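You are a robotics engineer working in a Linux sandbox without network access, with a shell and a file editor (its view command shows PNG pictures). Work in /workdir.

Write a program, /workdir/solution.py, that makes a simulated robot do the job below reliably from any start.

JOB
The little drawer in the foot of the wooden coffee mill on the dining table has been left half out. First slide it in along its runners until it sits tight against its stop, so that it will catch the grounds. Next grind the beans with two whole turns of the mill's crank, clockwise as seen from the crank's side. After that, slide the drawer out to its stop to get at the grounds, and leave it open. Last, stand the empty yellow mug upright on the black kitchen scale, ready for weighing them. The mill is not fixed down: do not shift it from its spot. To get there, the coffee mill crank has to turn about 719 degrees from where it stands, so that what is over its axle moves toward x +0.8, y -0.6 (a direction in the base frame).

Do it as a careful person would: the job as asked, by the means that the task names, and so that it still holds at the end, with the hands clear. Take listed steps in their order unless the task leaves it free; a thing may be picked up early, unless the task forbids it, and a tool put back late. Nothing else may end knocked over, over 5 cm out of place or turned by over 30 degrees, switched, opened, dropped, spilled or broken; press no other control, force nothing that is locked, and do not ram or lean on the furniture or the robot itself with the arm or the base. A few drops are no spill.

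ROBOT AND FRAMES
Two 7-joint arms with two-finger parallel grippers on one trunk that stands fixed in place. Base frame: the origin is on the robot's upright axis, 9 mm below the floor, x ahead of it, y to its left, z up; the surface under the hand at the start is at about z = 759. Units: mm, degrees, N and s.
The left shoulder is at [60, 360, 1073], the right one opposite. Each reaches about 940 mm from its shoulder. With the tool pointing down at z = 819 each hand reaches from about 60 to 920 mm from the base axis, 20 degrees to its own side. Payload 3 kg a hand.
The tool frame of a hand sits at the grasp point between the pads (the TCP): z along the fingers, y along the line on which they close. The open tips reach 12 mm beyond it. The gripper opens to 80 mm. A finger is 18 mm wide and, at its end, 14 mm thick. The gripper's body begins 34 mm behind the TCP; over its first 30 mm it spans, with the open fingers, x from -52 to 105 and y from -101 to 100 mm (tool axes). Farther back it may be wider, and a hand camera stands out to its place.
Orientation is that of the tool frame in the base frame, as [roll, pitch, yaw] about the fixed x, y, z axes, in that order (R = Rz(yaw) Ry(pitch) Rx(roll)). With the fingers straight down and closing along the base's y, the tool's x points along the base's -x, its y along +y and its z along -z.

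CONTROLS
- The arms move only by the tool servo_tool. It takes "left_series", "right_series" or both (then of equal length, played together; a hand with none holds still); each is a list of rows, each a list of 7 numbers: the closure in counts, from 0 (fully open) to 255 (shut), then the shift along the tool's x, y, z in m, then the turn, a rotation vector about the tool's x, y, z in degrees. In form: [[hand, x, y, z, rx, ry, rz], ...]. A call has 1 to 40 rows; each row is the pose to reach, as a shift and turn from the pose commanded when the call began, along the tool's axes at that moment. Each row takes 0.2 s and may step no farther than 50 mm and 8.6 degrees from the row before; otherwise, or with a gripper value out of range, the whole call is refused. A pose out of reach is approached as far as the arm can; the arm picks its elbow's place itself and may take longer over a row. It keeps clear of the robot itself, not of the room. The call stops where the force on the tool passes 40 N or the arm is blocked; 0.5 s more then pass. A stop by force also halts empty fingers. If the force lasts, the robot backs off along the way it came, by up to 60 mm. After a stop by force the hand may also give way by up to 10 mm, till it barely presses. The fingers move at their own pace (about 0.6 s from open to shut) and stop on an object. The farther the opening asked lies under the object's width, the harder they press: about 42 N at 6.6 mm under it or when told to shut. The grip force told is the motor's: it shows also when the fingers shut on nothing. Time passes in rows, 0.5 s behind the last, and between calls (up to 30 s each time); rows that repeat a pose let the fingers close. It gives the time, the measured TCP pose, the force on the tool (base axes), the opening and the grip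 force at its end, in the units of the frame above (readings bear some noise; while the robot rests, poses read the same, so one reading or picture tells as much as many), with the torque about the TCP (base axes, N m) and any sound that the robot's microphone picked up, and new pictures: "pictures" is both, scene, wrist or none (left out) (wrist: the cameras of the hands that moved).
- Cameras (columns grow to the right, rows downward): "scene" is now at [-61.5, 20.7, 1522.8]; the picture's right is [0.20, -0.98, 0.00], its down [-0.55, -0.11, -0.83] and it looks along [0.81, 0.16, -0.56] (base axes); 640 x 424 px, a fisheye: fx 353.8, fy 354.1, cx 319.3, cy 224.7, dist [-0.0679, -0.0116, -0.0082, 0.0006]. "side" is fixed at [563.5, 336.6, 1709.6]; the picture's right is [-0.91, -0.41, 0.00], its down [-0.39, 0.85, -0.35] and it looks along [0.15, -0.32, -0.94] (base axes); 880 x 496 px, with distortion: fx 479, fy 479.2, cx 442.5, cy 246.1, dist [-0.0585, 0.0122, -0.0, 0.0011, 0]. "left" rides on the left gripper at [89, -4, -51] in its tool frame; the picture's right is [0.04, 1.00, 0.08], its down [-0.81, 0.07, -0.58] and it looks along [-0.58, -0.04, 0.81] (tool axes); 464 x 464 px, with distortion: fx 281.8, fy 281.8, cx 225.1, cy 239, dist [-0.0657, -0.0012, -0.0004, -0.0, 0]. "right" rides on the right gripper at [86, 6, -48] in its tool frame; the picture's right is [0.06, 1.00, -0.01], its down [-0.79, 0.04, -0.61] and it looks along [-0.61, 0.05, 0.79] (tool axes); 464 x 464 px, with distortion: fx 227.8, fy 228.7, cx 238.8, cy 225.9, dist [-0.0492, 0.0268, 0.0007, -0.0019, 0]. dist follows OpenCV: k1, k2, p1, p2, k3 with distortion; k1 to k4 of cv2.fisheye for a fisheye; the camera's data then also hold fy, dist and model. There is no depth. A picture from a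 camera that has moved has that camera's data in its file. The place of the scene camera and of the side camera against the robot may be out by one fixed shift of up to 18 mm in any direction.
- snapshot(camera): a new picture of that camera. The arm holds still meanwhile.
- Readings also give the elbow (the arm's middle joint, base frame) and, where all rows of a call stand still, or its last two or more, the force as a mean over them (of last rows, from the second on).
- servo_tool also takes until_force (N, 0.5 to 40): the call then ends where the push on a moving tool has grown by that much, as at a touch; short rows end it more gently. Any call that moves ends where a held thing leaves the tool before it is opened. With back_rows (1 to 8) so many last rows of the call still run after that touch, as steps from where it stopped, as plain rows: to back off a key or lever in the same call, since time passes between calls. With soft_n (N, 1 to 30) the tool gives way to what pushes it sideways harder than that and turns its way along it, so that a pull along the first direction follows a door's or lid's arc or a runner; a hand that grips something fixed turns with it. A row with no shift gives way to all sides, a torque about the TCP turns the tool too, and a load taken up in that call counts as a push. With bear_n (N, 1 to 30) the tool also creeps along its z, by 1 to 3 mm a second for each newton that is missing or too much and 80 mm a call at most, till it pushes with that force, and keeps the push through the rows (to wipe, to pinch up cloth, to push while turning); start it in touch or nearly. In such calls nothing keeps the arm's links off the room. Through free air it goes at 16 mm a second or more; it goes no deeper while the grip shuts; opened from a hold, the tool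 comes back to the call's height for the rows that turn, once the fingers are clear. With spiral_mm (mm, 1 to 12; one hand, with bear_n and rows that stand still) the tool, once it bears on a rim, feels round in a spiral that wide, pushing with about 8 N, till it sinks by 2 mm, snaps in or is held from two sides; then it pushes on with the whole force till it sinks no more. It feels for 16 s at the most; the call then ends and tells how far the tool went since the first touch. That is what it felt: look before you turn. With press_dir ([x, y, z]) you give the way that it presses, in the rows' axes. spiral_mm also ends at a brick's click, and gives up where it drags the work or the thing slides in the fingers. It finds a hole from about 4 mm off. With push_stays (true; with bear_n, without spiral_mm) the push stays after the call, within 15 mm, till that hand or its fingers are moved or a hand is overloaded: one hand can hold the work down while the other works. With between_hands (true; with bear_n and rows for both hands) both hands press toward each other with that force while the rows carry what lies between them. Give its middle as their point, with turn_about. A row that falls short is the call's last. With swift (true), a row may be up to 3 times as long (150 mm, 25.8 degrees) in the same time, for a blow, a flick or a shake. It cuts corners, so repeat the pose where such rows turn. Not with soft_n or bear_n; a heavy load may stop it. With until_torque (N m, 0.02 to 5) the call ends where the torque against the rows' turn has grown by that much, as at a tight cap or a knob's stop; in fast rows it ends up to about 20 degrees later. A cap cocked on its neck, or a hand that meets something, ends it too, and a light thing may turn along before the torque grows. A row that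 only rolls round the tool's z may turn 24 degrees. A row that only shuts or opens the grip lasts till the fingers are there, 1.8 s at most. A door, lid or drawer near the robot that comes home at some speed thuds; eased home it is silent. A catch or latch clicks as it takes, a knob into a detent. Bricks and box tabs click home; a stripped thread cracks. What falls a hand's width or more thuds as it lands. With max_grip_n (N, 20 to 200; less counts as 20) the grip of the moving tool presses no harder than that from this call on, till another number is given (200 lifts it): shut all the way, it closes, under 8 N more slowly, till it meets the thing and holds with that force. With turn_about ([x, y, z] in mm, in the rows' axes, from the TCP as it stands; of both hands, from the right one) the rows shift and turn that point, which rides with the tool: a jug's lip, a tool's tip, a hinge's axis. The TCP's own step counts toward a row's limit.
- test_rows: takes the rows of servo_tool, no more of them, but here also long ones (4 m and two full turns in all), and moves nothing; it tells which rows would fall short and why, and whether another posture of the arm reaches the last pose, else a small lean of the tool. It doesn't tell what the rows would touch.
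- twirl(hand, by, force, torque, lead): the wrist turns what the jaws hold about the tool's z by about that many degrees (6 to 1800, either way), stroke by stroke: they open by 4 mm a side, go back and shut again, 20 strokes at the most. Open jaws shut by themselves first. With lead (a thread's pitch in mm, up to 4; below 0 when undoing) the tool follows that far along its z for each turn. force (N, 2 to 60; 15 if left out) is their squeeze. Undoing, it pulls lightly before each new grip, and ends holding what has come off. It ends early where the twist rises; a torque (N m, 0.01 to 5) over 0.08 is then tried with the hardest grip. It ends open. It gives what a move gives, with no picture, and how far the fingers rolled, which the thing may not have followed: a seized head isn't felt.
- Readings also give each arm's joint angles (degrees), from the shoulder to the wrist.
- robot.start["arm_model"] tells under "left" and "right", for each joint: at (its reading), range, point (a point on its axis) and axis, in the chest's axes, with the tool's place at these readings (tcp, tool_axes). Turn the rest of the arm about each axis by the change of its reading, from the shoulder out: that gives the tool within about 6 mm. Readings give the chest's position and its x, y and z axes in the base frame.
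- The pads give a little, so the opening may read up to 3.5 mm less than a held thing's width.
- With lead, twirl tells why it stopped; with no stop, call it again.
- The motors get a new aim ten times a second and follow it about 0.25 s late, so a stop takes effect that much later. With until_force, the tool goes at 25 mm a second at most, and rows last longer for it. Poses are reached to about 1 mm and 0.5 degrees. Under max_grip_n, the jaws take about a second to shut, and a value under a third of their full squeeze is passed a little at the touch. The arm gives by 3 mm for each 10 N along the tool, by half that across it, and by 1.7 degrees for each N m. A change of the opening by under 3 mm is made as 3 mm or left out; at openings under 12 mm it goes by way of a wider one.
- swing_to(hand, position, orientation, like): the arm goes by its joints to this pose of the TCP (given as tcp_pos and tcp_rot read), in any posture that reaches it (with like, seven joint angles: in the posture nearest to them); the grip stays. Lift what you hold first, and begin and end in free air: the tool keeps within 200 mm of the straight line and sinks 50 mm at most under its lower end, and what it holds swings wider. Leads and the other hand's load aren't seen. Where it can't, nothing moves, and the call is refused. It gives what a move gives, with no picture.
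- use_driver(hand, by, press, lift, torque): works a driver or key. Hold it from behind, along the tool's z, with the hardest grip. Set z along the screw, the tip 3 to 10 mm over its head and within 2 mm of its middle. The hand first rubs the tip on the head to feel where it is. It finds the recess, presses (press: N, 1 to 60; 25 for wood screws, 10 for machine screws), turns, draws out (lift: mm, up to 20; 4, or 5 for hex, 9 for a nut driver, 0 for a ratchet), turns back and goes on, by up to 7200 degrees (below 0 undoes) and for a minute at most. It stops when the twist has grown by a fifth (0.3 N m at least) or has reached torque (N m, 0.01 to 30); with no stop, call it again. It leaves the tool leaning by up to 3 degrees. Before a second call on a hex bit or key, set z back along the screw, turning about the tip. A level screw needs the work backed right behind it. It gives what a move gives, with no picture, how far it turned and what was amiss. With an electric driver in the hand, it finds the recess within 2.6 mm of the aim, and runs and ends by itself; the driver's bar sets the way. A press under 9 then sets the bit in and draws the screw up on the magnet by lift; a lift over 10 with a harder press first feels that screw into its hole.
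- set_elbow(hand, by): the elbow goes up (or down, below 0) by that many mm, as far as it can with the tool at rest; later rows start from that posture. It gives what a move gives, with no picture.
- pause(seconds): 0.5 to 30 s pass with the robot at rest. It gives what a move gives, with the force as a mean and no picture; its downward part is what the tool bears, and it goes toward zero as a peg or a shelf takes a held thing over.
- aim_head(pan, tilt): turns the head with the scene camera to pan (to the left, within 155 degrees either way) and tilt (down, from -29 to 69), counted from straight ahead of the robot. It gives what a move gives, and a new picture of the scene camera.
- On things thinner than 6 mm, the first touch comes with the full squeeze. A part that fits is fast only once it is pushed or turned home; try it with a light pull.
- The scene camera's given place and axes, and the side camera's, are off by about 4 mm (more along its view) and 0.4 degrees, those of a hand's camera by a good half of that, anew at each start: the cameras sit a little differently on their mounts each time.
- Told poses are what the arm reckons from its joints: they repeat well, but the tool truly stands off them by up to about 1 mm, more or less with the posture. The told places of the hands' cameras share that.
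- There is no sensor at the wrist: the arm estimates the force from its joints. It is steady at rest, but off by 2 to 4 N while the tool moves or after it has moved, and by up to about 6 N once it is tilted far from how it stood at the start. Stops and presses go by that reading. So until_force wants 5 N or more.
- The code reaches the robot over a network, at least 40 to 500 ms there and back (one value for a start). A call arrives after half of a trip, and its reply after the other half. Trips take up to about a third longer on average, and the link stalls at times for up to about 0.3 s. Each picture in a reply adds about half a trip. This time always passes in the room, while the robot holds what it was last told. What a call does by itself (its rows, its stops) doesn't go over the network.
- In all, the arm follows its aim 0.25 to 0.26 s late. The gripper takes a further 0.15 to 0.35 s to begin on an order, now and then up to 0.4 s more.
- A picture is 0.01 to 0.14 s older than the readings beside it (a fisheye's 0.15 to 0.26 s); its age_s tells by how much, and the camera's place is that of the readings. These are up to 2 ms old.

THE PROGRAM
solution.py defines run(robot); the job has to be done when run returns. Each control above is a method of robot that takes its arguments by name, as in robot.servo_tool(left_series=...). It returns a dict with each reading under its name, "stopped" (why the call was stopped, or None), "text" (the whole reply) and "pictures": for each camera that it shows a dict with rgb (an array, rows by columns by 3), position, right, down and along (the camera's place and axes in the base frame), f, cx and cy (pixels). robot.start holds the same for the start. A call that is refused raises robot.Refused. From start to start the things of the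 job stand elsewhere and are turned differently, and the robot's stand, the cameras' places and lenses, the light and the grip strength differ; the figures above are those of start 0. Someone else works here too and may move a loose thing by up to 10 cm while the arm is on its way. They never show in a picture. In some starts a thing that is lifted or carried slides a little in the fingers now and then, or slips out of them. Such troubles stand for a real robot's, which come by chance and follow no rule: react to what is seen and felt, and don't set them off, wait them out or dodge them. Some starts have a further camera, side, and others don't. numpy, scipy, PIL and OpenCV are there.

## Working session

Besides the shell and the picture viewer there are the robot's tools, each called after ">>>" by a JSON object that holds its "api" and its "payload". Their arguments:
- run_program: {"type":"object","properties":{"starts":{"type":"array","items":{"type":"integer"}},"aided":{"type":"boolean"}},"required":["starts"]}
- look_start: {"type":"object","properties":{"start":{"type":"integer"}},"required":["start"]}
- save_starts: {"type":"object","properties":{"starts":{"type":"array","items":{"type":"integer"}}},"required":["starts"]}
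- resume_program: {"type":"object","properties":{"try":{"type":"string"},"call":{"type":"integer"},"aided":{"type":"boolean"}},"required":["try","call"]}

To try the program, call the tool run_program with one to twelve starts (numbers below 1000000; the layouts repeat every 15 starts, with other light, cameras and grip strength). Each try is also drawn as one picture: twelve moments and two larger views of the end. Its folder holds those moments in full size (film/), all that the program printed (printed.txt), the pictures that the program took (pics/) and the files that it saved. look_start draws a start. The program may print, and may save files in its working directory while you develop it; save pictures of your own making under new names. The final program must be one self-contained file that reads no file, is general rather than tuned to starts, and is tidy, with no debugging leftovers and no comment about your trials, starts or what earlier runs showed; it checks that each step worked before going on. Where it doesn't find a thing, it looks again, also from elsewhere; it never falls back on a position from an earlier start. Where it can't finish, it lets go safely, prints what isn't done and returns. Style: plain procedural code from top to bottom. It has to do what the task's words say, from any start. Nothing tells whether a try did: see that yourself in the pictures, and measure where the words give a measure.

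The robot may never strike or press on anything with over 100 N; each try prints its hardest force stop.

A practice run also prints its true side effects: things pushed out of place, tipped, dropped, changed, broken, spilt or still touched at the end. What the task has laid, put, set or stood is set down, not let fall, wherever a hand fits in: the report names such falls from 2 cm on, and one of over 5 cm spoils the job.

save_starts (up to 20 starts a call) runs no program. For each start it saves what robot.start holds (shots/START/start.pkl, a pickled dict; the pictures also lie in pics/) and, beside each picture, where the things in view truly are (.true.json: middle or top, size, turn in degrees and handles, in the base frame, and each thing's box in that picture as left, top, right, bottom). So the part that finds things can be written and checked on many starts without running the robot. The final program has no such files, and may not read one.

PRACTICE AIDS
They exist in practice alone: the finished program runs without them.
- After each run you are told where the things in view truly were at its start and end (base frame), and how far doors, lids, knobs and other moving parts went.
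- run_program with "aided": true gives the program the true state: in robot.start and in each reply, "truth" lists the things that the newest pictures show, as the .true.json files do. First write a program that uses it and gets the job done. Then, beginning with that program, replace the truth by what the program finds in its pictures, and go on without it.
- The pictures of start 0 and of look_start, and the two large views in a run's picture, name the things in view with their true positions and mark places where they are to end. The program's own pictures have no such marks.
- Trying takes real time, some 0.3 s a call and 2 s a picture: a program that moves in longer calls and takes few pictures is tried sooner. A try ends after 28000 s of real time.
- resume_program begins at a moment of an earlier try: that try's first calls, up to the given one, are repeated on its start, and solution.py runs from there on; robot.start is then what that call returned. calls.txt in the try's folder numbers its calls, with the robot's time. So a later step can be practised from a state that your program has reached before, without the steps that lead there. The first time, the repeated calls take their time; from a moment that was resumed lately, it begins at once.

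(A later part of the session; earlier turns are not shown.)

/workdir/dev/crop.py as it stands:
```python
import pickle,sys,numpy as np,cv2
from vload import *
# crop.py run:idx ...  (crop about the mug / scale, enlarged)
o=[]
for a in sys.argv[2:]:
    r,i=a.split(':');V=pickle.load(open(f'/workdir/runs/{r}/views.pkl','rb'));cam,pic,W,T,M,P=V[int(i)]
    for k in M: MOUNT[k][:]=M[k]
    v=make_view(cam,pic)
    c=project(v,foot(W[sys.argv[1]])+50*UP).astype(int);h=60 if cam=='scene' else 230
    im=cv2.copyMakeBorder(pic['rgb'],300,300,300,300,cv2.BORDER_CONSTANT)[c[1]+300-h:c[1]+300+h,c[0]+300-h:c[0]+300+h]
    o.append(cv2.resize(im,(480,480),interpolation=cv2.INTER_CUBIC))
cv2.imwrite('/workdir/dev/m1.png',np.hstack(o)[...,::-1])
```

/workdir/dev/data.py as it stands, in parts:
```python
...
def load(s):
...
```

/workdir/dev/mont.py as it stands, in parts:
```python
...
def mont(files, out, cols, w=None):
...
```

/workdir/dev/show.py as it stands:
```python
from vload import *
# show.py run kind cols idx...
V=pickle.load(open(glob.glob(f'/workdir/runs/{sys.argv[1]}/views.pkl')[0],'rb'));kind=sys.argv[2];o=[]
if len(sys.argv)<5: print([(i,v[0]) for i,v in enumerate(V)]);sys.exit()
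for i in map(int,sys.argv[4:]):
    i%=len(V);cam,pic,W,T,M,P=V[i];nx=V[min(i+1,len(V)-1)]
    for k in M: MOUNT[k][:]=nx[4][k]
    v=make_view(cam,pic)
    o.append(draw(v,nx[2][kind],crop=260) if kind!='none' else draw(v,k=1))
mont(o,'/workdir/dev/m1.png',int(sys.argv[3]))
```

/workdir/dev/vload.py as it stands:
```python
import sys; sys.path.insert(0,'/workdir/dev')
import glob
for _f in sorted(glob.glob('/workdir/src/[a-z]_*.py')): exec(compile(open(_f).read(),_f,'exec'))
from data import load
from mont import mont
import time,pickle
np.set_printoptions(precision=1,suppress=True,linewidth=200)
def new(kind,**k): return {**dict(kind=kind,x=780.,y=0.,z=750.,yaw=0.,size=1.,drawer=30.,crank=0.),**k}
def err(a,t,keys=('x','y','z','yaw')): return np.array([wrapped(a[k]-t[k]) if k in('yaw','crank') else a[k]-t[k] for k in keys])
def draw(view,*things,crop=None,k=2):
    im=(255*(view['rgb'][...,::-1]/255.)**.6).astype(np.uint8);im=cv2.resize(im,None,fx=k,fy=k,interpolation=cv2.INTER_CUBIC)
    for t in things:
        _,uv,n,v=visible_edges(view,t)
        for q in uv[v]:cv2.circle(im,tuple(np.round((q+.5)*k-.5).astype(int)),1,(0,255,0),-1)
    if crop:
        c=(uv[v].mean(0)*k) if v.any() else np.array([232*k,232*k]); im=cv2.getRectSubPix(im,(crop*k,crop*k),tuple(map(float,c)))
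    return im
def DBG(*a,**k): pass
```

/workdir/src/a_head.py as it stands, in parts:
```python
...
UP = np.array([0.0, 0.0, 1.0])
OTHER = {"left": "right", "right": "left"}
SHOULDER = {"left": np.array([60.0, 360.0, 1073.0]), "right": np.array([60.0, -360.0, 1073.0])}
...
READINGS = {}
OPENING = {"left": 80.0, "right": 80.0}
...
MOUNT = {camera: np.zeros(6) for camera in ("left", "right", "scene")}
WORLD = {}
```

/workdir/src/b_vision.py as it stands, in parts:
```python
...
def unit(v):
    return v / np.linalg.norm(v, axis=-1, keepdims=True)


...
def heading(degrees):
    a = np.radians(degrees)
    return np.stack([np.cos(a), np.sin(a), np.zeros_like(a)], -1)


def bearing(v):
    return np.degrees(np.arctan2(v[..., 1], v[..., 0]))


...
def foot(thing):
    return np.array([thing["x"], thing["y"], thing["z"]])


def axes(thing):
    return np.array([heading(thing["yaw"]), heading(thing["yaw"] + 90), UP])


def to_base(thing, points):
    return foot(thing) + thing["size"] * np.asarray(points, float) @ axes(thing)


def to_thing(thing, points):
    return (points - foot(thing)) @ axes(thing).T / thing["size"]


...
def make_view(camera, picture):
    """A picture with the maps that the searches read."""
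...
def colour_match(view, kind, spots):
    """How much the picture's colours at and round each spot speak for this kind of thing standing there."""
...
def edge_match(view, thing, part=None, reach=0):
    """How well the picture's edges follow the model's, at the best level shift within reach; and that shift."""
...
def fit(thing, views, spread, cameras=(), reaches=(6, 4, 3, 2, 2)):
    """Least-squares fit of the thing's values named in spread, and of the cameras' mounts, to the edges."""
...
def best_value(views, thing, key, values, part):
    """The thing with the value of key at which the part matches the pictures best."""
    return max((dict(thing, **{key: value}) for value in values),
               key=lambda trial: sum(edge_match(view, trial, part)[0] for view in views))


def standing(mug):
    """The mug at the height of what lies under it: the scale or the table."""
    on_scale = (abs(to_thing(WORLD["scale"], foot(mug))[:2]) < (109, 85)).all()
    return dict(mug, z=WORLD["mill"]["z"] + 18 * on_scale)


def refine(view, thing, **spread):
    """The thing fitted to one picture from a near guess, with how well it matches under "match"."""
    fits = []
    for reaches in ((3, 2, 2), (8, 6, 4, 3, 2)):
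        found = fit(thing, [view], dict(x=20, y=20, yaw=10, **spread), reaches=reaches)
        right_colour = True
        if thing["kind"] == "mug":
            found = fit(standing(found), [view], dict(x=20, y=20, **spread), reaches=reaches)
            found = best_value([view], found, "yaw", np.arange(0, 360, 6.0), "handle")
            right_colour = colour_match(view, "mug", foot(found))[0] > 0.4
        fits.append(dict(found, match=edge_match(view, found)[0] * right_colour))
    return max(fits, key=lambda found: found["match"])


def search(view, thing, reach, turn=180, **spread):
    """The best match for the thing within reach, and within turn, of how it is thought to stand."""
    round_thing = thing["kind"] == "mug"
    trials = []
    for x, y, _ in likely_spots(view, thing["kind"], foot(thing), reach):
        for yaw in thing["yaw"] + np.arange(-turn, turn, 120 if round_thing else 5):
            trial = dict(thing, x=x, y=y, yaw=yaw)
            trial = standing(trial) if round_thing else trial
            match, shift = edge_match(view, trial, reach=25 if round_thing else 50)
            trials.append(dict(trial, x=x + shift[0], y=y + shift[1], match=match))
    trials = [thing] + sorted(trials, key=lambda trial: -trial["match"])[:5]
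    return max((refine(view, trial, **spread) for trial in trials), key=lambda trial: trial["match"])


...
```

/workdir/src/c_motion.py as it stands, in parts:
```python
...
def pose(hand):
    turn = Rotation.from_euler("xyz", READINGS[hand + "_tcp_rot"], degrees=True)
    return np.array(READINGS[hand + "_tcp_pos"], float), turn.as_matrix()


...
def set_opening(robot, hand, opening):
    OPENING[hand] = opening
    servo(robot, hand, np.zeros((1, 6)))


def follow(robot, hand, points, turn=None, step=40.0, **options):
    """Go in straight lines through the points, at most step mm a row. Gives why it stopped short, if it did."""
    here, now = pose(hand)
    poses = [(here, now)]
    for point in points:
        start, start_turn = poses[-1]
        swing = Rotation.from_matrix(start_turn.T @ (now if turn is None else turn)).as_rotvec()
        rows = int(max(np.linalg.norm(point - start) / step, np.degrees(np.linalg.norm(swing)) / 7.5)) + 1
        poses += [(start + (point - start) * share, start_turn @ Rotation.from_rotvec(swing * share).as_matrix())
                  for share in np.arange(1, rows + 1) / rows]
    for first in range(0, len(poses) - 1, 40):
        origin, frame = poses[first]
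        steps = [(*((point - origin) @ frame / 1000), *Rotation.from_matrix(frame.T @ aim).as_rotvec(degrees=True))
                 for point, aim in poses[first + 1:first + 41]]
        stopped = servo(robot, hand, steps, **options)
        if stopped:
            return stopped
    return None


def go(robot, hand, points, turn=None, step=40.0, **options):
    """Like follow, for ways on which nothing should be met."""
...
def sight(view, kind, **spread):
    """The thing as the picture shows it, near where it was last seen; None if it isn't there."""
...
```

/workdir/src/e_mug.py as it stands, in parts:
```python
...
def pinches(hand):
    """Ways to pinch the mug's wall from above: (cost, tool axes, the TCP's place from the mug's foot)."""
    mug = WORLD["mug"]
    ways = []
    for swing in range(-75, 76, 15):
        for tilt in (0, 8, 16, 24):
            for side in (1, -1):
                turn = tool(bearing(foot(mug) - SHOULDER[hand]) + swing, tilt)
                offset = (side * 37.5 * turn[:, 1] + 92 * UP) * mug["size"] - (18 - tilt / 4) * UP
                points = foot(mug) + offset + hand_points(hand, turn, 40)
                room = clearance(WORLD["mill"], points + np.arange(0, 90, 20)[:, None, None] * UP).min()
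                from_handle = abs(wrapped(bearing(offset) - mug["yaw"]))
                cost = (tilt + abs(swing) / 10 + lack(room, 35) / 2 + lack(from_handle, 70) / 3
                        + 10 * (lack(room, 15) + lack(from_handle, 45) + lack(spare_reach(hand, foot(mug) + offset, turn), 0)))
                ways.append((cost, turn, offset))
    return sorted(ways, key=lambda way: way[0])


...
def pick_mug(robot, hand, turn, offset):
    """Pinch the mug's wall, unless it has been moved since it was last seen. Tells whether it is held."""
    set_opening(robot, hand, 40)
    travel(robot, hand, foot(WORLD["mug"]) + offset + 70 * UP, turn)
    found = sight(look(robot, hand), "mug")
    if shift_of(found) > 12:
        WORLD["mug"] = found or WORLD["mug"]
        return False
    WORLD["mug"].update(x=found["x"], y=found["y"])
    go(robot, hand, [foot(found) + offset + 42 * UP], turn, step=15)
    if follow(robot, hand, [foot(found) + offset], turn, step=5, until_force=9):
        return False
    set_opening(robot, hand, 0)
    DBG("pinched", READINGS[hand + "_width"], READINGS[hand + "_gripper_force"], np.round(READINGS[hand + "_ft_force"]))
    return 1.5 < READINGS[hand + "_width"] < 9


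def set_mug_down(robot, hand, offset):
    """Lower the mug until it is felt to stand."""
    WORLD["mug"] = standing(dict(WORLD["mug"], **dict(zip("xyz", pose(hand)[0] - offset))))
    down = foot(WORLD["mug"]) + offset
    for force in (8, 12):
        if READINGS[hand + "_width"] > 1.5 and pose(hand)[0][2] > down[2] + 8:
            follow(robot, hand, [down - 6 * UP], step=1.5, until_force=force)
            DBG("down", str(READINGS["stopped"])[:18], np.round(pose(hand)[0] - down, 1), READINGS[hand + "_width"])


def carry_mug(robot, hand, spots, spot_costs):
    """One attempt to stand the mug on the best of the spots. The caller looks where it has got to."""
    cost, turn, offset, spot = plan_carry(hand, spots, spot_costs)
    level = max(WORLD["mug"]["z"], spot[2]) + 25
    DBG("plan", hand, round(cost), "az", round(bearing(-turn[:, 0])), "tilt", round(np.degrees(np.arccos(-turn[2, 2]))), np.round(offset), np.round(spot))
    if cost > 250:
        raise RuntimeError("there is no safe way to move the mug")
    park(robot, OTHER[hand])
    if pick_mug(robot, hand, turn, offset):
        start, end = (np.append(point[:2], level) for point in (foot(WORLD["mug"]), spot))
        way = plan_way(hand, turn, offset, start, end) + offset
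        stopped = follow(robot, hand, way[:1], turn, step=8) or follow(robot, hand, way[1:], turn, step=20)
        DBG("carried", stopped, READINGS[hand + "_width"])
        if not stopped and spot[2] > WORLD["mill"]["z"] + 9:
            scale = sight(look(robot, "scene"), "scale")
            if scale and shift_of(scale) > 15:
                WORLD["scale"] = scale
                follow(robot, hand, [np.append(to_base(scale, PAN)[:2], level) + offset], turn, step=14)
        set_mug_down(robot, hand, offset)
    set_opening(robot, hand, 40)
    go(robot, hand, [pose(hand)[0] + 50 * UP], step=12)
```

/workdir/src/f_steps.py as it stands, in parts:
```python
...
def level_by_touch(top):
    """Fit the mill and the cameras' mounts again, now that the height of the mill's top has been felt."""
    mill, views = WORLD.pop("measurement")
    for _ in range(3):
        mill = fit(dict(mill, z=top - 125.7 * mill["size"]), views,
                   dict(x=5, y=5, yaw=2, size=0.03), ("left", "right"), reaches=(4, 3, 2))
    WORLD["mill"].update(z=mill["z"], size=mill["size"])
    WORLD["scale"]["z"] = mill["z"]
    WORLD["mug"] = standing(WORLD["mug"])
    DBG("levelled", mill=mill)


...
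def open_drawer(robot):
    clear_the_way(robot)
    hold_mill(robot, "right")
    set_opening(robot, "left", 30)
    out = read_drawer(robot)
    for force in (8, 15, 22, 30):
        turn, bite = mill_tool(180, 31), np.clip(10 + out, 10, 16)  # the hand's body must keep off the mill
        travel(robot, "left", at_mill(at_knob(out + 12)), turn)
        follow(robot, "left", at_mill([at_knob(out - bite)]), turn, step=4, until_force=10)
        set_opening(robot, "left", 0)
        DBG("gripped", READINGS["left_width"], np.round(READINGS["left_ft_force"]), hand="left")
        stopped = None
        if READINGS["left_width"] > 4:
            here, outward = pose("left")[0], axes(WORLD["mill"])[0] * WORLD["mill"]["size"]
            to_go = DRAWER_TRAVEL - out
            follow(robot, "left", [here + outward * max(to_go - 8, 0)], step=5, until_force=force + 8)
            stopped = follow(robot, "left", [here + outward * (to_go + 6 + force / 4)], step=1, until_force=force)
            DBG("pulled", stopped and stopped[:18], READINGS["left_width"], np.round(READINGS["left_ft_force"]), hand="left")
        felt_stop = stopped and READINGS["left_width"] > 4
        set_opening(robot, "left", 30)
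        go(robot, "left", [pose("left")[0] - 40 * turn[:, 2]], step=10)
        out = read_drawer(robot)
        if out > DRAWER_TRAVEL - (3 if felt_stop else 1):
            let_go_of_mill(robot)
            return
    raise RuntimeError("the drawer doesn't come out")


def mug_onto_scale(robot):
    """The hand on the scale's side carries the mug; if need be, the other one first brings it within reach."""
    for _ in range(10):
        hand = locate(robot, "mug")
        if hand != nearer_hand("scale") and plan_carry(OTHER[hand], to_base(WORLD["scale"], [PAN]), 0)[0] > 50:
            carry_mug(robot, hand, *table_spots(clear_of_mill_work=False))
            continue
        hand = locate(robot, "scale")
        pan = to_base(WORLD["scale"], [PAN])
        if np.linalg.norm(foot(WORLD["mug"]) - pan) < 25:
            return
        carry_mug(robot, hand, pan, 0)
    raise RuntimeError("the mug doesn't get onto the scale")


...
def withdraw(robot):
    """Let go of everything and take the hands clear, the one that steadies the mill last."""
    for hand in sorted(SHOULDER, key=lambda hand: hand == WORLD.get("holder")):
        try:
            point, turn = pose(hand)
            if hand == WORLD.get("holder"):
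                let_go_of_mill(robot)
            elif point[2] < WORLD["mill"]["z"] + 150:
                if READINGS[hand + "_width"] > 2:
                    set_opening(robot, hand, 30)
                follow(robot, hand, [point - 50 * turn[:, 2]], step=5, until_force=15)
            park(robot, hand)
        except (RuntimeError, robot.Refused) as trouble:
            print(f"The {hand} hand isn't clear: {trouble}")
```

>>> {"api": "run_program", "payload": {"starts": [31,33,40,46,48], "aided": true}}

```text
start 31: the program ran to its end; ended at 646 s after 301 calls; force stops 0; side effects: coffee mug tipped; mill drawer was not taken as far as it goes; picture: runs/015_start31/film.png
truly, at the start (base frame, mm): coffee mill drawer middle [805.0, 79.0, 768.0], slid to 30.0 (shut 0.0, open 65.0); coffee mill crank middle [815.0, -22.0, 835.0], turned to 1.4 degrees (shut 0.0, open 360.0); mug middle [647.0, -15.0, 787.0], turned -23.0 degrees; kitchen scale pan top [772.0, 366.0, 759.0], turned -67.0 degrees; kitchen scale tare button middle [698.0, 275.0, 760.0], slid to -0.0 (shut 0.0, open 2.0); kitchen scale middle [755.0, 359.0, 750.0], turned -67.0 degrees
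truly, at the end (base frame, mm): coffee mill drawer middle [805.0, 79.0, 768.0], slid to 30.0 (shut 0.0, open 65.0); coffee mill crank middle [815.0, -22.0, 835.0], turned to 1.4 degrees (shut 0.0, open 360.0); mug middle [633.0, 195.0, 771.0], turned -41.0 degrees; kitchen scale pan top [772.0, 366.0, 759.0], turned -67.0 degrees; chess rook middle [727.0, -513.0, 777.0], turned -148.0 degrees
truly, parts that move: coffee mill drawer slides from 0 (shut) to 65 (open) mm: 30 at the start, 30 to 30 on the way, 30 at the end; coffee mill crank turns from 0 (shut) to 360 (open) degrees: 1.4 at the start, 1.4 to 1.4 on the way, 1.4 at the end; kitchen scale tare button slides from 0 (shut) to 2 (open) mm: -0 at the start, -0 to -0 on the way, -0 at the end; spray bottle trigger turns from 0 (shut) to 20 (open) degrees: -0 at the start, -0 to -0 on the way, -0 at the end
Done: shut the drawer
Done: turn the crank twice
Done: open the drawer
dropped 18 5.6
Trouble: can't find the mug
Trouble: can't find the mug
Trouble: can't find the mug
Trouble: can't find the mug
Trouble: can't find the mug
Trouble: can't find the mug
Not done: stand the mug on the scale, check that the drawer is open

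start 33: the program ran to its end; ended at 615 s after 292 calls; force stops 0; side effects: mill drawer was not taken as far as it goes; picture: runs/015_start33/film.png
truly, at the start (base frame, mm): coffee mill drawer middle [774.0, 34.0, 774.0], slid to 34.2 (shut 0.0, open 65.0); coffee mill crank middle [781.0, -69.0, 840.0], turned to 1.4 degrees (shut 0.0, open 360.0); mug middle [698.0, -197.0, 792.0], turned 112.0 degrees; kitchen scale pan top [771.0, 297.0, 764.0], turned -84.0 degrees; kitchen scale tare button middle [673.0, 232.0, 765.0], slid to -0.0 (shut 0.0, open 2.0); kitchen scale middle [753.0, 295.0, 755.0], turned -84.0 degrees; coffee mill middle [804.0, 5.0, 832.0], turned -134.0 degrees; chess rook middle [782.0, -512.0, 782.0], turned -157.0 degrees; chess knight middle [823.0, -494.0, 785.0], turned -157.0 degrees; chess bishop middle [864.0, -476.0, 788.0], turned -157.0 degrees; chess queen middle [906.0, -459.0, 792.0], turned -157.0 degrees; chess pawn middle [800.0, -554.0, 779.0], turned 113.0 degrees; chess pawn middle [841.0, -536.0, 779.0], turned 113.0 degrees; chess king middle [947.0, -441.0, 795.0], turned -157.0 degrees; chess pawn middle [882.0, -518.0, 779.0], turned 113.0 degrees; teaspoon middle [981.0, -205.0, 753.0], turned 50.0 degrees
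truly, at the end (base frame, mm): coffee mill drawer middle [774.0, 34.0, 774.0], slid to 34.2 (shut 0.0, open 65.0); coffee mill crank middle [781.0, -69.0, 840.0], turned to 1.4 degrees (shut 0.0, open 360.0); mug middle [708.0, 190.0, 807.0], turned 116.0 degrees; kitchen scale pan top [771.0, 297.0, 764.0], turned -84.0 degrees
truly, parts that move: coffee mill drawer slides from 0 (shut) to 65 (open) mm: 34.2 at the start, 34.2 to 34.2 on the way, 34.2 at the end; coffee mill crank turns from 0 (shut) to 360 (open) degrees: 1.4 at the start, 1.4 to 1.4 on the way, 1.4 at the end; kitchen scale tare button slides from 0 (shut) to 2 (open) mm: -0 at the start, -0 to -0 on the way, -0 at the end; spray bottle trigger turns from 0 (shut) to 20 (open) degrees: -0 at the start, -0 to -0 on the way, -0 at the end
Done: shut the drawer
Done: turn the crank twice
Done: open the drawer
dropped 26 0.0
Trouble: can't see the mug from close by
Trouble: can't see the mug from close by
Trouble: can't see the mug from close by
Trouble: can't find the mug
Trouble: can't see the mug from close by
Trouble: can't see the mug from close by
Not done: stand the mug on the scale, check that the drawer is open

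start 40: the program ran to its end; ended at 150 s after 72 calls; force stops 0; side effects: mill drawer was not taken as far as it goes; picture: runs/015_start40/film.png
truly, at the start (base frame, mm): coffee mill drawer middle [787.0, 60.0, 781.0], slid to 31.9 (shut 0.0, open 65.0); coffee mill crank middle [799.0, -41.0, 848.0], turned to 1.4 degrees (shut 0.0, open 360.0); mug middle [668.0, -234.0, 800.0], turned 124.0 degrees; kitchen scale pan top [770.0, 331.0, 772.0], turned -103.0 degrees; kitchen scale tare button middle [656.0, 301.0, 773.0], slid to -0.0 (shut 0.0, open 2.0); kitchen scale middle [752.0, 335.0, 763.0], turned -103.0 degrees; chess rook middle [780.0, -454.0, 790.0], turned -173.0 degrees; coffee mill middle [818.0, 34.0, 839.0], turned -131.0 degrees; chess knight middle [824.0, -449.0, 793.0], turned -173.0 degrees; chess pawn middle [785.0, -498.0, 787.0], turned 97.0 degrees; chess bishop middle [869.0, -444.0, 796.0], turned -173.0 degrees; chess pawn middle [829.0, -493.0, 787.0], turned 97.0 degrees; chess queen middle [914.0, -438.0, 800.0], turned -173.0 degrees; chess pawn middle [874.0, -488.0, 787.0], turned 97.0 degrees
truly, at the end (base frame, mm): coffee mill drawer middle [787.0, 60.0, 781.0], slid to 31.9 (shut 0.0, open 65.0); coffee mill crank middle [799.0, -41.0, 848.0], turned to 1.4 degrees (shut 0.0, open 360.0); mug middle [756.0, 343.0, 818.0], turned 129.0 degrees; kitchen scale pan top [770.0, 331.0, 772.0], turned -103.0 degrees; kitchen scale tare button middle [656.0, 301.0, 773.0], slid to -0.0 (shut 0.0, open 2.0)
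truly, parts that move: coffee mill drawer slides from 0 (shut) to 65 (open) mm: 31.9 at the start, 31.9 to 31.9 on the way, 31.9 at the end; coffee mill crank turns from 0 (shut) to 360 (open) degrees: 1.4 at the start, 1.4 to 1.4 on the way, 1.4 at the end; kitchen scale tare button slides from 0 (shut) to 2 (open) mm: -0 at the start, -0 to -0 on the way, -0 at the end; spray bottle trigger turns from 0 (shut) to 20 (open) degrees: -0 at the start, -0 to -0 on the way, -0 at the end
Done: shut the drawer
Done: turn the crank twice
Done: open the drawer
dropped 6 4.5
Done: stand the mug on the scale
Done: check that the drawer is open

start 46: the program ran to its end; ended at 140 s after 78 calls; force stops 0; side effects: mill drawer was not taken as far as it goes; picture: runs/015_start46/film.png
truly, at the start (base frame, mm): coffee mill drawer middle [805.0, 79.0, 768.0], slid to 30.0 (shut 0.0, open 65.0); coffee mill crank middle [815.0, -22.0, 835.0], turned to 1.4 degrees (shut 0.0, open 360.0); mug middle [647.0, -15.0, 787.0], turned -23.0 degrees; kitchen scale pan top [772.0, 366.0, 759.0], turned -67.0 degrees; kitchen scale tare button middle [698.0, 275.0, 760.0], slid to -0.0 (shut 0.0, open 2.0); chess knight middle [765.0, -489.0, 780.0], turned -148.0 degrees; chess bishop middle [803.0, -465.0, 783.0], turned -148.0 degrees; chess rook middle [727.0, -513.0, 777.0], turned -148.0 degrees; chess queen middle [841.0, -441.0, 787.0], turned -148.0 degrees; coffee mill middle [834.0, 54.0, 826.0], turned -131.0 degrees; kitchen scale middle [755.0, 359.0, 750.0], turned -67.0 degrees; chess king middle [879.0, -417.0, 790.0], turned -148.0 degrees; chess bishop middle [917.0, -393.0, 783.0], turned -148.0 degrees; chess pawn middle [789.0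, -527.0, 774.0], turned 122.0 degrees; chess pawn middle [827.0, -503.0, 774.0], turned 122.0 degrees; chess pawn middle [751.0, -551.0, 774.0], turned 122.0 degrees
truly, at the end (base frame, mm): coffee mill drawer middle [805.0, 79.0, 768.0], slid to 30.0 (shut 0.0, open 65.0); coffee mill crank middle [815.0, -22.0, 835.0], turned to 1.4 degrees (shut 0.0, open 360.0); mug middle [810.0, 351.0, 805.0], turned -27.0 degrees; kitchen scale pan top [772.0, 366.0, 759.0], turned -67.0 degrees; chess rook middle [727.0, -513.0, 777.0], turned -148.0 degrees
truly, parts that move: coffee mill drawer slides from 0 (shut) to 65 (open) mm: 30 at the start, 30 to 30 on the way, 30 at the end; coffee mill crank turns from 0 (shut) to 360 (open) degrees: 1.4 at the start, 1.4 to 1.4 on the way, 1.4 at the end; kitchen scale tare button slides from 0 (shut) to 2 (open) mm: -0 at the start, -0 to -0 on the way, -0 at the end; spray bottle trigger turns from 0 (shut) to 20 (open) degrees: -0 at the start, -0 to -0 on the way, -0 at the end
Done: shut the drawer
Done: turn the crank twice
Done: open the drawer
dropped 26 5.2
Done: stand the mug on the scale
Done: check that the drawer is open

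start 48: the program ran to its end; ended at 117 s after 66 calls; force stops 0; side effects: mill drawer was not taken as far as it goes; picture: runs/015_start48/film.png
truly, at the start (base frame, mm): coffee mill drawer middle [774.0, 34.0, 774.0], slid to 34.2 (shut 0.0, open 65.0); coffee mill crank middle [781.0, -69.0, 840.0], turned to 1.4 degrees (shut 0.0, open 360.0); mug middle [698.0, -197.0, 792.0], turned 112.0 degrees; kitchen scale pan top [771.0, 297.0, 764.0], turned -84.0 degrees; kitchen scale tare button middle [673.0, 232.0, 765.0], slid to -0.0 (shut 0.0, open 2.0); kitchen scale middle [753.0, 295.0, 755.0], turned -84.0 degrees; coffee mill middle [804.0, 5.0, 832.0], turned -134.0 degrees
truly, at the end (base frame, mm): coffee mill drawer middle [774.0, 34.0, 774.0], slid to 34.2 (shut 0.0, open 65.0); coffee mill crank middle [781.0, -69.0, 840.0], turned to 1.4 degrees (shut 0.0, open 360.0); mug middle [765.0, 316.0, 810.0], turned 105.0 degrees; kitchen scale pan top [771.0, 297.0, 764.0], turned -84.0 degrees
truly, parts that move: coffee mill drawer slides from 0 (shut) to 65 (open) mm: 34.2 at the start, 34.2 to 34.2 on the way, 34.2 at the end; coffee mill crank turns from 0 (shut) to 360 (open) degrees: 1.4 at the start, 1.4 to 1.4 on the way, 1.4 at the end; kitchen scale tare button slides from 0 (shut) to 2 (open) mm: -0 at the start, -0 to -0 on the way, -0 at the end; spray bottle trigger turns from 0 (shut) to 20 (open) degrees: -0 at the start, -0 to -0 on the way, -0 at the end
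Done: shut the drawer
Done: turn the crank twice
Done: open the drawer
dropped 6 0.0
Done: stand the mug on the scale
Done: check that the drawer is open
```

```bash
cd /workdir && for s in 31 33; do echo == $s; sed -n '5,26p' runs/015_start$s/log.txt | cut -c1-170; python3 dev/show.py 015_start$s mug 3 | cut -c1-330; done
```

```text
== 31
39s sight mill scene 0.38 x=843.4(+9.9) y=63.7(+10.7) z=724.9(-16.1) yaw=138.7(-0.8) drawer=30.5(+0.5) crank=1.7(+0.3) size=1.009
39s head scale 0 0.61 x=752.7(-2.7) y=361.9(+2.9) z=740.7(-0.3) yaw=23.3(+0.3) size=1.000
39s head mug 0 0.47 x=630.4(+1.4) y=-7.8(-0.4) z=740.7(-0.3) yaw=6.0(+29.0) size=1.000 tilt=0
55s sight mug right 0.63 x=630.9(+1.9) y=-8.6(-1.2) z=740.7(-0.3) yaw=336.0(-1.0) size=1.011 tilt=0
63s sight scale left 0.74 x=754.4(-1.0) y=357.7(-1.2) z=740.7(-0.3) yaw=23.4(+0.4) size=1.009
63s plan left 10 az -33 tilt 0 [21. 32. 75.] [771. 365. 759.]
69s sight mug left 0.41 x=629.6(+0.6) y=-10.0(-2.6) z=740.7(-0.3) yaw=336.0(-1.0) size=1.011 tilt=0
76s pinched 5.9 38.2 [-0. -1.  3.]
76s way room 30
86s carried the held thing left the tool 5.6
87s down stopped in row 5 ( [ 0.6  0.9 41.6] 5.6
89s down stopped in row 5 ( [ 1.2  0.2 41.9] 5.6
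94s sight mug left 0.18 x=634.9(+16.6) y=345.4(+137.6) z=740.7(+33.7) yaw=288.0(-31.0) size=1.026 tilt=89
98s head mug 0 0.2 x=856.0(-122.2) y=22.8(+175.0) z=740.7(+33.7) yaw=330.0(+11.0) size=1.011 tilt=89
98s head mug -25 0.19 x=590.6(-27.7) y=334.2(+126.4) z=740.7(+33.7) yaw=54.0(+95.0) size=1.011 tilt=89
98s head mug 25 0.18 x=598.6(-19.7) y=335.5(+127.7) z=740.7(+33.7) yaw=54.0(+95.0) size=1.011 tilt=89
98s head mug 0 0.18 x=594.6(-23.7) y=333.1(+125.3) z=740.7(+33.7) yaw=54.0(+95.0) size=1.011 tilt=89
98s head mug 0 0.19 x=590.6(-27.7) y=335.6(+127.8) z=740.7(+33.7) yaw=54.0(+95.0) size=1.011 tilt=89
98s TROUBLE can't find the mug
98s head mill 0 0.41 x=840.2(+6.7) y=63.1(+10.1) z=728.1(-12.9) yaw=138.8(-0.7) drawer=30.5(+0.5) crank=1.7(+0.3) size=1.009
148s swung right [-24. -26.   6. 141.   3.  65. -20.] [ -1. -27. -14. 140.  -7.  66. -11.] [ -1. -27. -15. 140.  -7.  66. -11.]
162s swung left [-37. -28.  18. 141.   9.  66. -24.] [ -6. -26. -10. 141.  -5.  65. -13.] [ -6. -26. -10. 140.  -5.  66. -13.]
[(0, 'scene'), (1, 'right'), (2, 'right'), (3, 'right'), (4, 'left'), (5, 'left'), (6, 'left'), (7, 'scene'), (8, 'right'), (9, 'left'), (10, 'left'), (11, 'left'), (12, 'scene'), (13, 'scene'), (14, 'scene'), (15, 'scene'), (16, 'scene'), (17, 'scene'), (18, 'right'), (19, 'right'), (20, 'right'), (21, 'left'), (22, 'left'), (2
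== 33
40s sight mill scene 0.41 x=813.6(+9.5) y=17.7(+14.1) z=742.4(-3.6) yaw=135.2(-0.2) drawer=34.5(+0.3) crank=1.2(-0.2) size=0.999
40s head scale 0 0.66 x=747.5(-5.6) y=293.6(-1.5) z=747.2(+1.2) yaw=5.8(-0.2) size=1.000
40s head mug 0 0.55 x=704.5(-0.8) y=-215.0(+0.1) z=747.2(+1.2) yaw=114.0(+2.0) size=1.000 tilt=0
53s sight mug right 0.67 x=705.5(+0.2) y=-215.2(-0.1) z=747.2(+1.2) yaw=114.0(+2.0) size=0.990 tilt=0
58s sight scale left 0.73 x=752.8(-0.3) y=295.1(+0.0) z=747.2(+1.2) yaw=5.9(-0.1) size=0.994
58s plan left 38 az -57 tilt 24 [-31. -20.  79.] [771. 297. 765.]
66s sight mug left 0.58 x=705.1(-0.2) y=-214.9(+0.2) z=747.2(+1.2) yaw=126.0(+14.0) size=0.990 tilt=0
72s pinched 6.6 24.5 [ 0. -2.  2.]
72s way room 31
83s carried the held thing left the tool 0.0
89s sight mug left 0.28 x=719.0(+2.4) y=165.0(-7.5) z=747.2(+8.2) yaw=108.0(-8.0) size=0.998 tilt=22
96s swung left [-31. -26.  13. 140.   6.  66. -23.] [ -5. -26. -11. 141.  -6.  65. -13.] [ -4. -26. -12. 140.  -6.  65. -12.]
96s head mug 0 0.24 x=721.4(+4.9) y=161.5(-11.0) z=747.2(+8.2) yaw=138.0(+22.0) size=0.990 tilt=22
96s head mug -25 0.27 x=713.4(-3.1) y=165.0(-7.5) z=747.2(+8.2) yaw=42.0(-74.0) size=0.990 tilt=22
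107s sight mug left 0.29 x=718.7(+2.1) y=161.9(-10.6) z=747.2(+8.2) yaw=96.0(-20.0) size=1.004 tilt=22
111s head mug 0 0.25 x=723.1(+6.5) y=171.7(-0.8) z=747.2(+8.2) yaw=96.0(-20.0) size=0.990 tilt=22
111s head mug -25 0.26 x=714.6(-2.0) y=172.4(-0.1) z=747.2(+8.2) yaw=96.0(-20.0) size=0.990 tilt=22
111s head mug 25 0.27 x=728.9(+12.4) y=168.2(-4.3) z=747.2(+8.2) yaw=90.0(-26.0) size=0.990 tilt=22
111s head mug 0 0.27 x=728.0(+11.5) y=175.4(+2.9) z=747.2(+8.2) yaw=96.0(-20.0) size=0.990 tilt=22
111s head mug 0 0.29 x=718.8(+2.3) y=166.7(-5.8) z=747.2(+8.2) yaw=96.0(-20.0) size=0.990 tilt=22
137s sight mug left 0.3 x=721.9(+5.4) y=162.5(-10.0) z=747.2(+8.2) yaw=108.0(-8.0) size=0.983 tilt=22
142s head mug 0 0.24 x=721.5(+4.9) y=160.2(-12.2) z=747.2(+8.2) yaw=138.0(+22.0) size=0.990 tilt=22
[(0, 'scene'), (1, 'right'), (2, 'right'), (3, 'right'), (4, 'left'), (5, 'left'), (6, 'left'), (7, 'scene'), (8, 'right'), (9, 'left'), (10, 'left'), (11, 'left'), (12, 'scene'), (13, 'scene'), (14, 'left'), (15, 'scene'), (16, 'scene'), (17, 'scene'), (18, 'scene'), (19, 'scene'), (20, 'left'), (21, 'scene'), (22, 'scene'), (2
```

```bash
cd /workdir/dev && python3 crop.py mug 015_start31:11 015_start33:11 015_start33:12
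```

```text
(no output)
```

View /workdir/dev/m1.png

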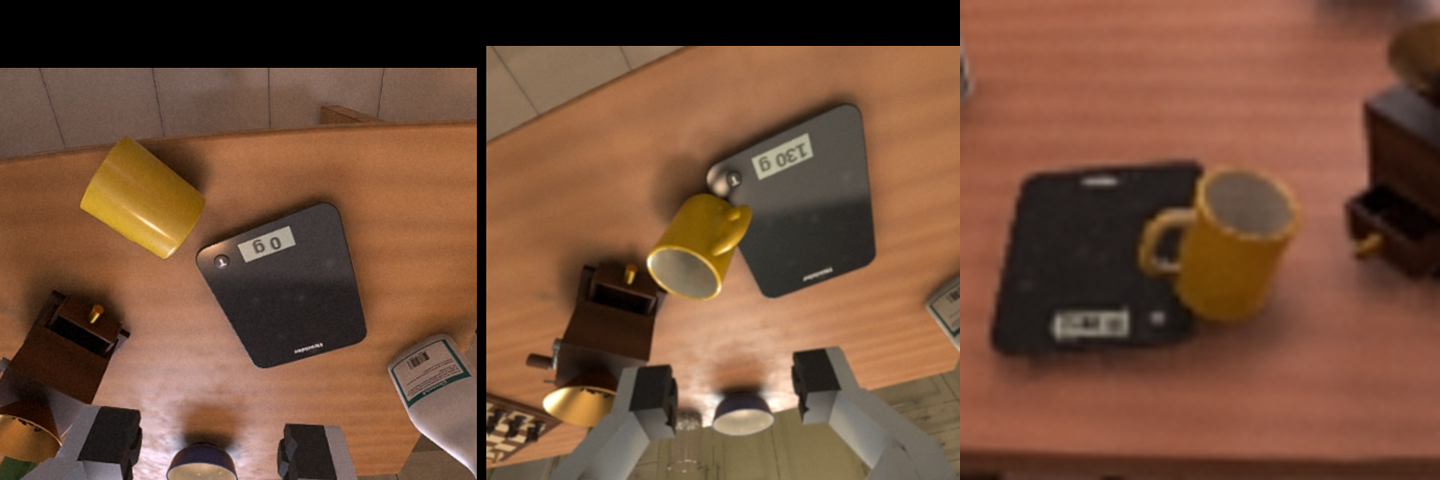

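```bash
cd /workdir && cp -r src dev/src_014 && python3 - <<'E'
def sub(f,a,b):
    s=open(f).read(); assert s.count(a)==1,(f,a,s.count(a)); open(f,'w').write(s.replace(a,b))
f='src/b_vision.py'
sub(f,'''    return np.array([heading(thing["yaw"]), heading(thing["yaw"] + 90), UP])
''','''    return np.array([heading(thing["yaw"]), heading(thing["yaw"] + 90), UP]) @ thing.get("lean", UPRIGHT).T
''')
sub(f,'''def standing(mug):
    """The mug at the height of what lies under it: the scale or the table."""
    on_scale = (abs(to_thing(WORLD["scale"], foot(mug))[:2]) < (109, 85)).all()
    return dict(mug, z=WORLD["mill"]["z"] + 18 * on_scale)


def refine(view, thing, **spread):
    """The thing fitted to one picture from a near guess, with how well it matches under "match"."""
    fits = []
    for reaches in ((3, 2, 2), (8, 6, 4, 3, 2)):
        found = fit(thing, [view], dict(x=20, y=20, yaw=10, **spread), reaches=reaches)
        right_colour = True
        if thing["kind"] == "mug":
            found = fit(standing(found), [view], dict(x=20, y=20, **spread), reaches=reaches)
            found = best_value([view], found, "yaw", np.arange(0, 360, 6.0), "handle")
            right_colour = colour_match(view, "mug", foot(found))[0] > 0.4
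        fits.append(dict(found, match=edge_match(view, found)[0] * right_colour))
    return max(fits, key=lambda found: found["match"])
''','''def stances(mug):
    """How the mug can rest at its place: upright on the table or the scale, or else propped on the scale's edge."""
    own = to_thing(WORLD["scale"], foot(mug)) * [1, 1, 0]
    away = (own - np.clip(own, (-89, -65, 0), (89, 65, 0))) @ axes(WORLD["scale"])
    outside = np.linalg.norm(away) - 20
    poses = [dict(mug, z=WORLD["mill"]["z"] + 18 * (outside < 0), lean=UPRIGHT)]
    if -5 < outside < 42:
        angle = np.arctan(18 / (34 + outside))
        lean = Rotation.from_rotvec(angle * np.cross(UP, unit(away))).as_matrix()
        poses.append(dict(mug, z=WORLD["mill"]["z"] + 37 * np.sin(angle), lean=lean))
    return poses


def refine(view, thing, **spread):
    """The thing fitted to one picture from a near guess, with how well it matches under "match"."""
    fits = []
    for reaches in ((3, 2, 2), (8, 6, 4, 3, 2)):
        found = fit(thing, [view], dict(x=20, y=20, yaw=10, **spread), reaches=reaches)
        if thing["kind"] != "mug":
            fits.append(dict(found, match=edge_match(view, found)[0]))
            continue
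        for mug in stances(found):
            mug = fit(mug, [view], dict(x=20, y=20, **spread), reaches=reaches)
            mug = best_value([view], mug, "yaw", np.arange(0, 360, 6.0), "handle")
            yellow = colour_match(view, "mug", to_base(mug, 70 * UP) - 70 * UP)[0] > 0.4
            fits.append(dict(mug, match=edge_match(view, mug)[0] * yellow))
    return max(fits, key=lambda found: found["match"])
''')
sub(f,'''            trial = dict(thing, x=x, y=y, yaw=yaw)
            trial = standing(trial) if round_thing else trial
            match, shift = edge_match(view, trial, reach=25 if round_thing else 50)
            trials.append(dict(trial, x=x + shift[0], y=y + shift[1], match=match))
''','''            guess = dict(thing, x=x, y=y, yaw=yaw)
            for trial in stances(guess) if round_thing else [guess]:
                match, shift = edge_match(view, trial, reach=30 if round_thing else 50)
                trials.append(dict(trial, x=x + shift[0], y=y + shift[1], match=match))
''')
sub('src/a_head.py','''OTHER = {''','''UPRIGHT = np.eye(3)
OTHER = {''')
f='src/e_mug.py'
sub(f,'''                offset = (side * 37.5 * turn[:, 1] + 92 * UP) * mug["size"] - (18 - tilt / 4) * UP
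''','''                rim = to_base(mug, side * 37.5 * heading(bearing(turn[:, 1]) - mug["yaw"]) + 92 * UP)
                offset = rim - (18 - tilt / 4) * UP - foot(mug)
''')
sub(f,'''standing(dict(WORLD["mug"], **dict(zip("xyz", pose(hand)[0] - offset))))''','''stances(dict(WORLD["mug"], **dict(zip("xyz", pose(hand)[0] - offset))))[0]''')
sub(f,'''        if not stopped and spot[2] > WORLD["mill"]["z"] + 9:
''','''        if stopped and pinching(hand):
            follow(robot, hand, way[np.linalg.norm(way - pose(hand)[0], axis=1).argmin()::-1], turn, step=14)
        elif not stopped and spot[2] > WORLD["mill"]["z"] + 9:
''')
sub(f,'''    set_opening(robot, hand, 40)
    go(robot, hand, [pose(hand)[0] + 50 * UP], step=12)''','''    if pinching(hand):
        set_opening(robot, hand, 40)
    go(robot, hand, [pose(hand)[0] + 50 * UP], step=12)''')
sub(f,'''if READINGS[hand + "_width"] > 1.5 and pose''','''if pinching(hand) and pose''')
sub(f,'''return 1.5 < READINGS[hand + "_width"] < 9''','''return pinching(hand) and READINGS[hand + "_width"] < 12''')
sub('src/c_motion.py','''def follow(''','''def pinching(hand):
    """Whether the fingers are shut with something between them."""
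    return OPENING[hand] == 0 and READINGS[hand + "_width"] > 1.5


def follow(''')
f='src/f_steps.py'
sub(f,'standing(WORLD["mug"])','stances(WORLD["mug"])[0]')
sub(f,'''        if READINGS["left_width"] > 4:
''','''        if pinching("left"):
''')
sub(f,'''stopped and READINGS["left_width"] > 4''','''stopped and pinching("left")''')
sub(f,'''if READINGS[hand + "_width"] > 2:''','''if pinching(hand):''')
sub(f,'''- pan) < 25:''','''- pan) < 20:''')
E
grep -n standing src/*; cat dev/vload.py; grep -n 'left the tool' runs/014_start32/log.txt
cat > dev/t9.py <<'E'
from vload import *
V=pickle.load(open('/workdir/runs/015_start33/views.pkl','rb'));o=[]
for i in (11,12,13,14,15,16,17,20):
    cam,pic,W,T,M,P=V[i]
    for k in M: MOUNT[k][:]=M[k]
    WORLD.update({k:dict(W[k]) for k in W});v=make_view(cam,pic)
    f=search(v,dict(W['mug'],x=700.,y=0.),(320,650)) if cam=='scene' else sight(v,'mug',size=.01)
    print(i,cam,f and (round(f['match'],2),np.round(foot(f)),f['yaw'],np.degrees(np.arccos(f['lean'][2,2])).round()))
    if f:o.append(draw(v,f,crop=260))
mont(o,'/workdir/dev/m1.png',4)
E
cd dev && python3 t9.py
```

```text
src/b_vision.py:210:    """How much the picture's colours at and round each spot speak for this kind of thing standing there."""
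import sys; sys.path.insert(0,'/workdir/dev')
import glob
for _f in sorted(glob.glob('/workdir/src/[a-z]_*.py')): exec(compile(open(_f).read(),_f,'exec'))
from data import load
from mont import mont
import time,pickle
np.set_printoptions(precision=1,suppress=True,linewidth=200)
def new(kind,**k): return {**dict(kind=kind,x=780.,y=0.,z=750.,yaw=0.,size=1.,drawer=30.,crank=0.),**k}
def err(a,t,keys=('x','y','z','yaw')): return np.array([wrapped(a[k]-t[k]) if k in('yaw','crank') else a[k]-t[k] for k in keys])
def draw(view,*things,crop=None,k=2):
    im=(255*(view['rgb'][...,::-1]/255.)**.6).astype(np.uint8);im=cv2.resize(im,None,fx=k,fy=k,interpolation=cv2.INTER_CUBIC)
    for t in things:
        _,uv,n,v=visible_edges(view,t)
        for q in uv[v]:cv2.circle(im,tuple(np.round((q+.5)*k-.5).astype(int)),1,(0,255,0),-1)
    if crop:
        c=(uv[v].mean(0)*k) if v.any() else np.array([232*k,232*k]); im=cv2.getRectSubPix(im,(crop*k,crop*k),tuple(map(float,c)))
    return im
def DBG(*a,**k): pass
77:415s !! left stopped in row 5 (left hand): the held thing left the tool; the commanded pose is now the measured one []
78:415s carried stopped in row 5 (left hand): the held thing left the tool; the commanded pose is now the measured one 0.0
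11 left (np.float64(0.42), array([720., 194., 760.]), np.float64(120.0), np.float64(21.0))
12 scene (np.float64(0.54), array([711., 188., 759.]), np.float64(108.0), np.float64(19.0))
13 scene (np.float64(0.56), array([701., 192., 760.]), np.float64(108.0), np.float64(21.0))
14 left (np.float64(0.29), array([719., 162., 747.]), np.float64(96.0), np.float64(0.0))
15 scene (np.float64(0.53), array([712., 190., 759.]), np.float64(114.0), np.float64(19.0))
16 scene (np.float64(0.55), array([702., 193., 760.]), np.float64(114.0), np.float64(21.0))
17 scene (np.float64(0.56), array([719., 191., 759.]), np.float64(108.0), np.float64(19.0))
20 left (np.float64(0.3), array([722., 162., 747.]), np.float64(108.0), np.float64(0.0))
```

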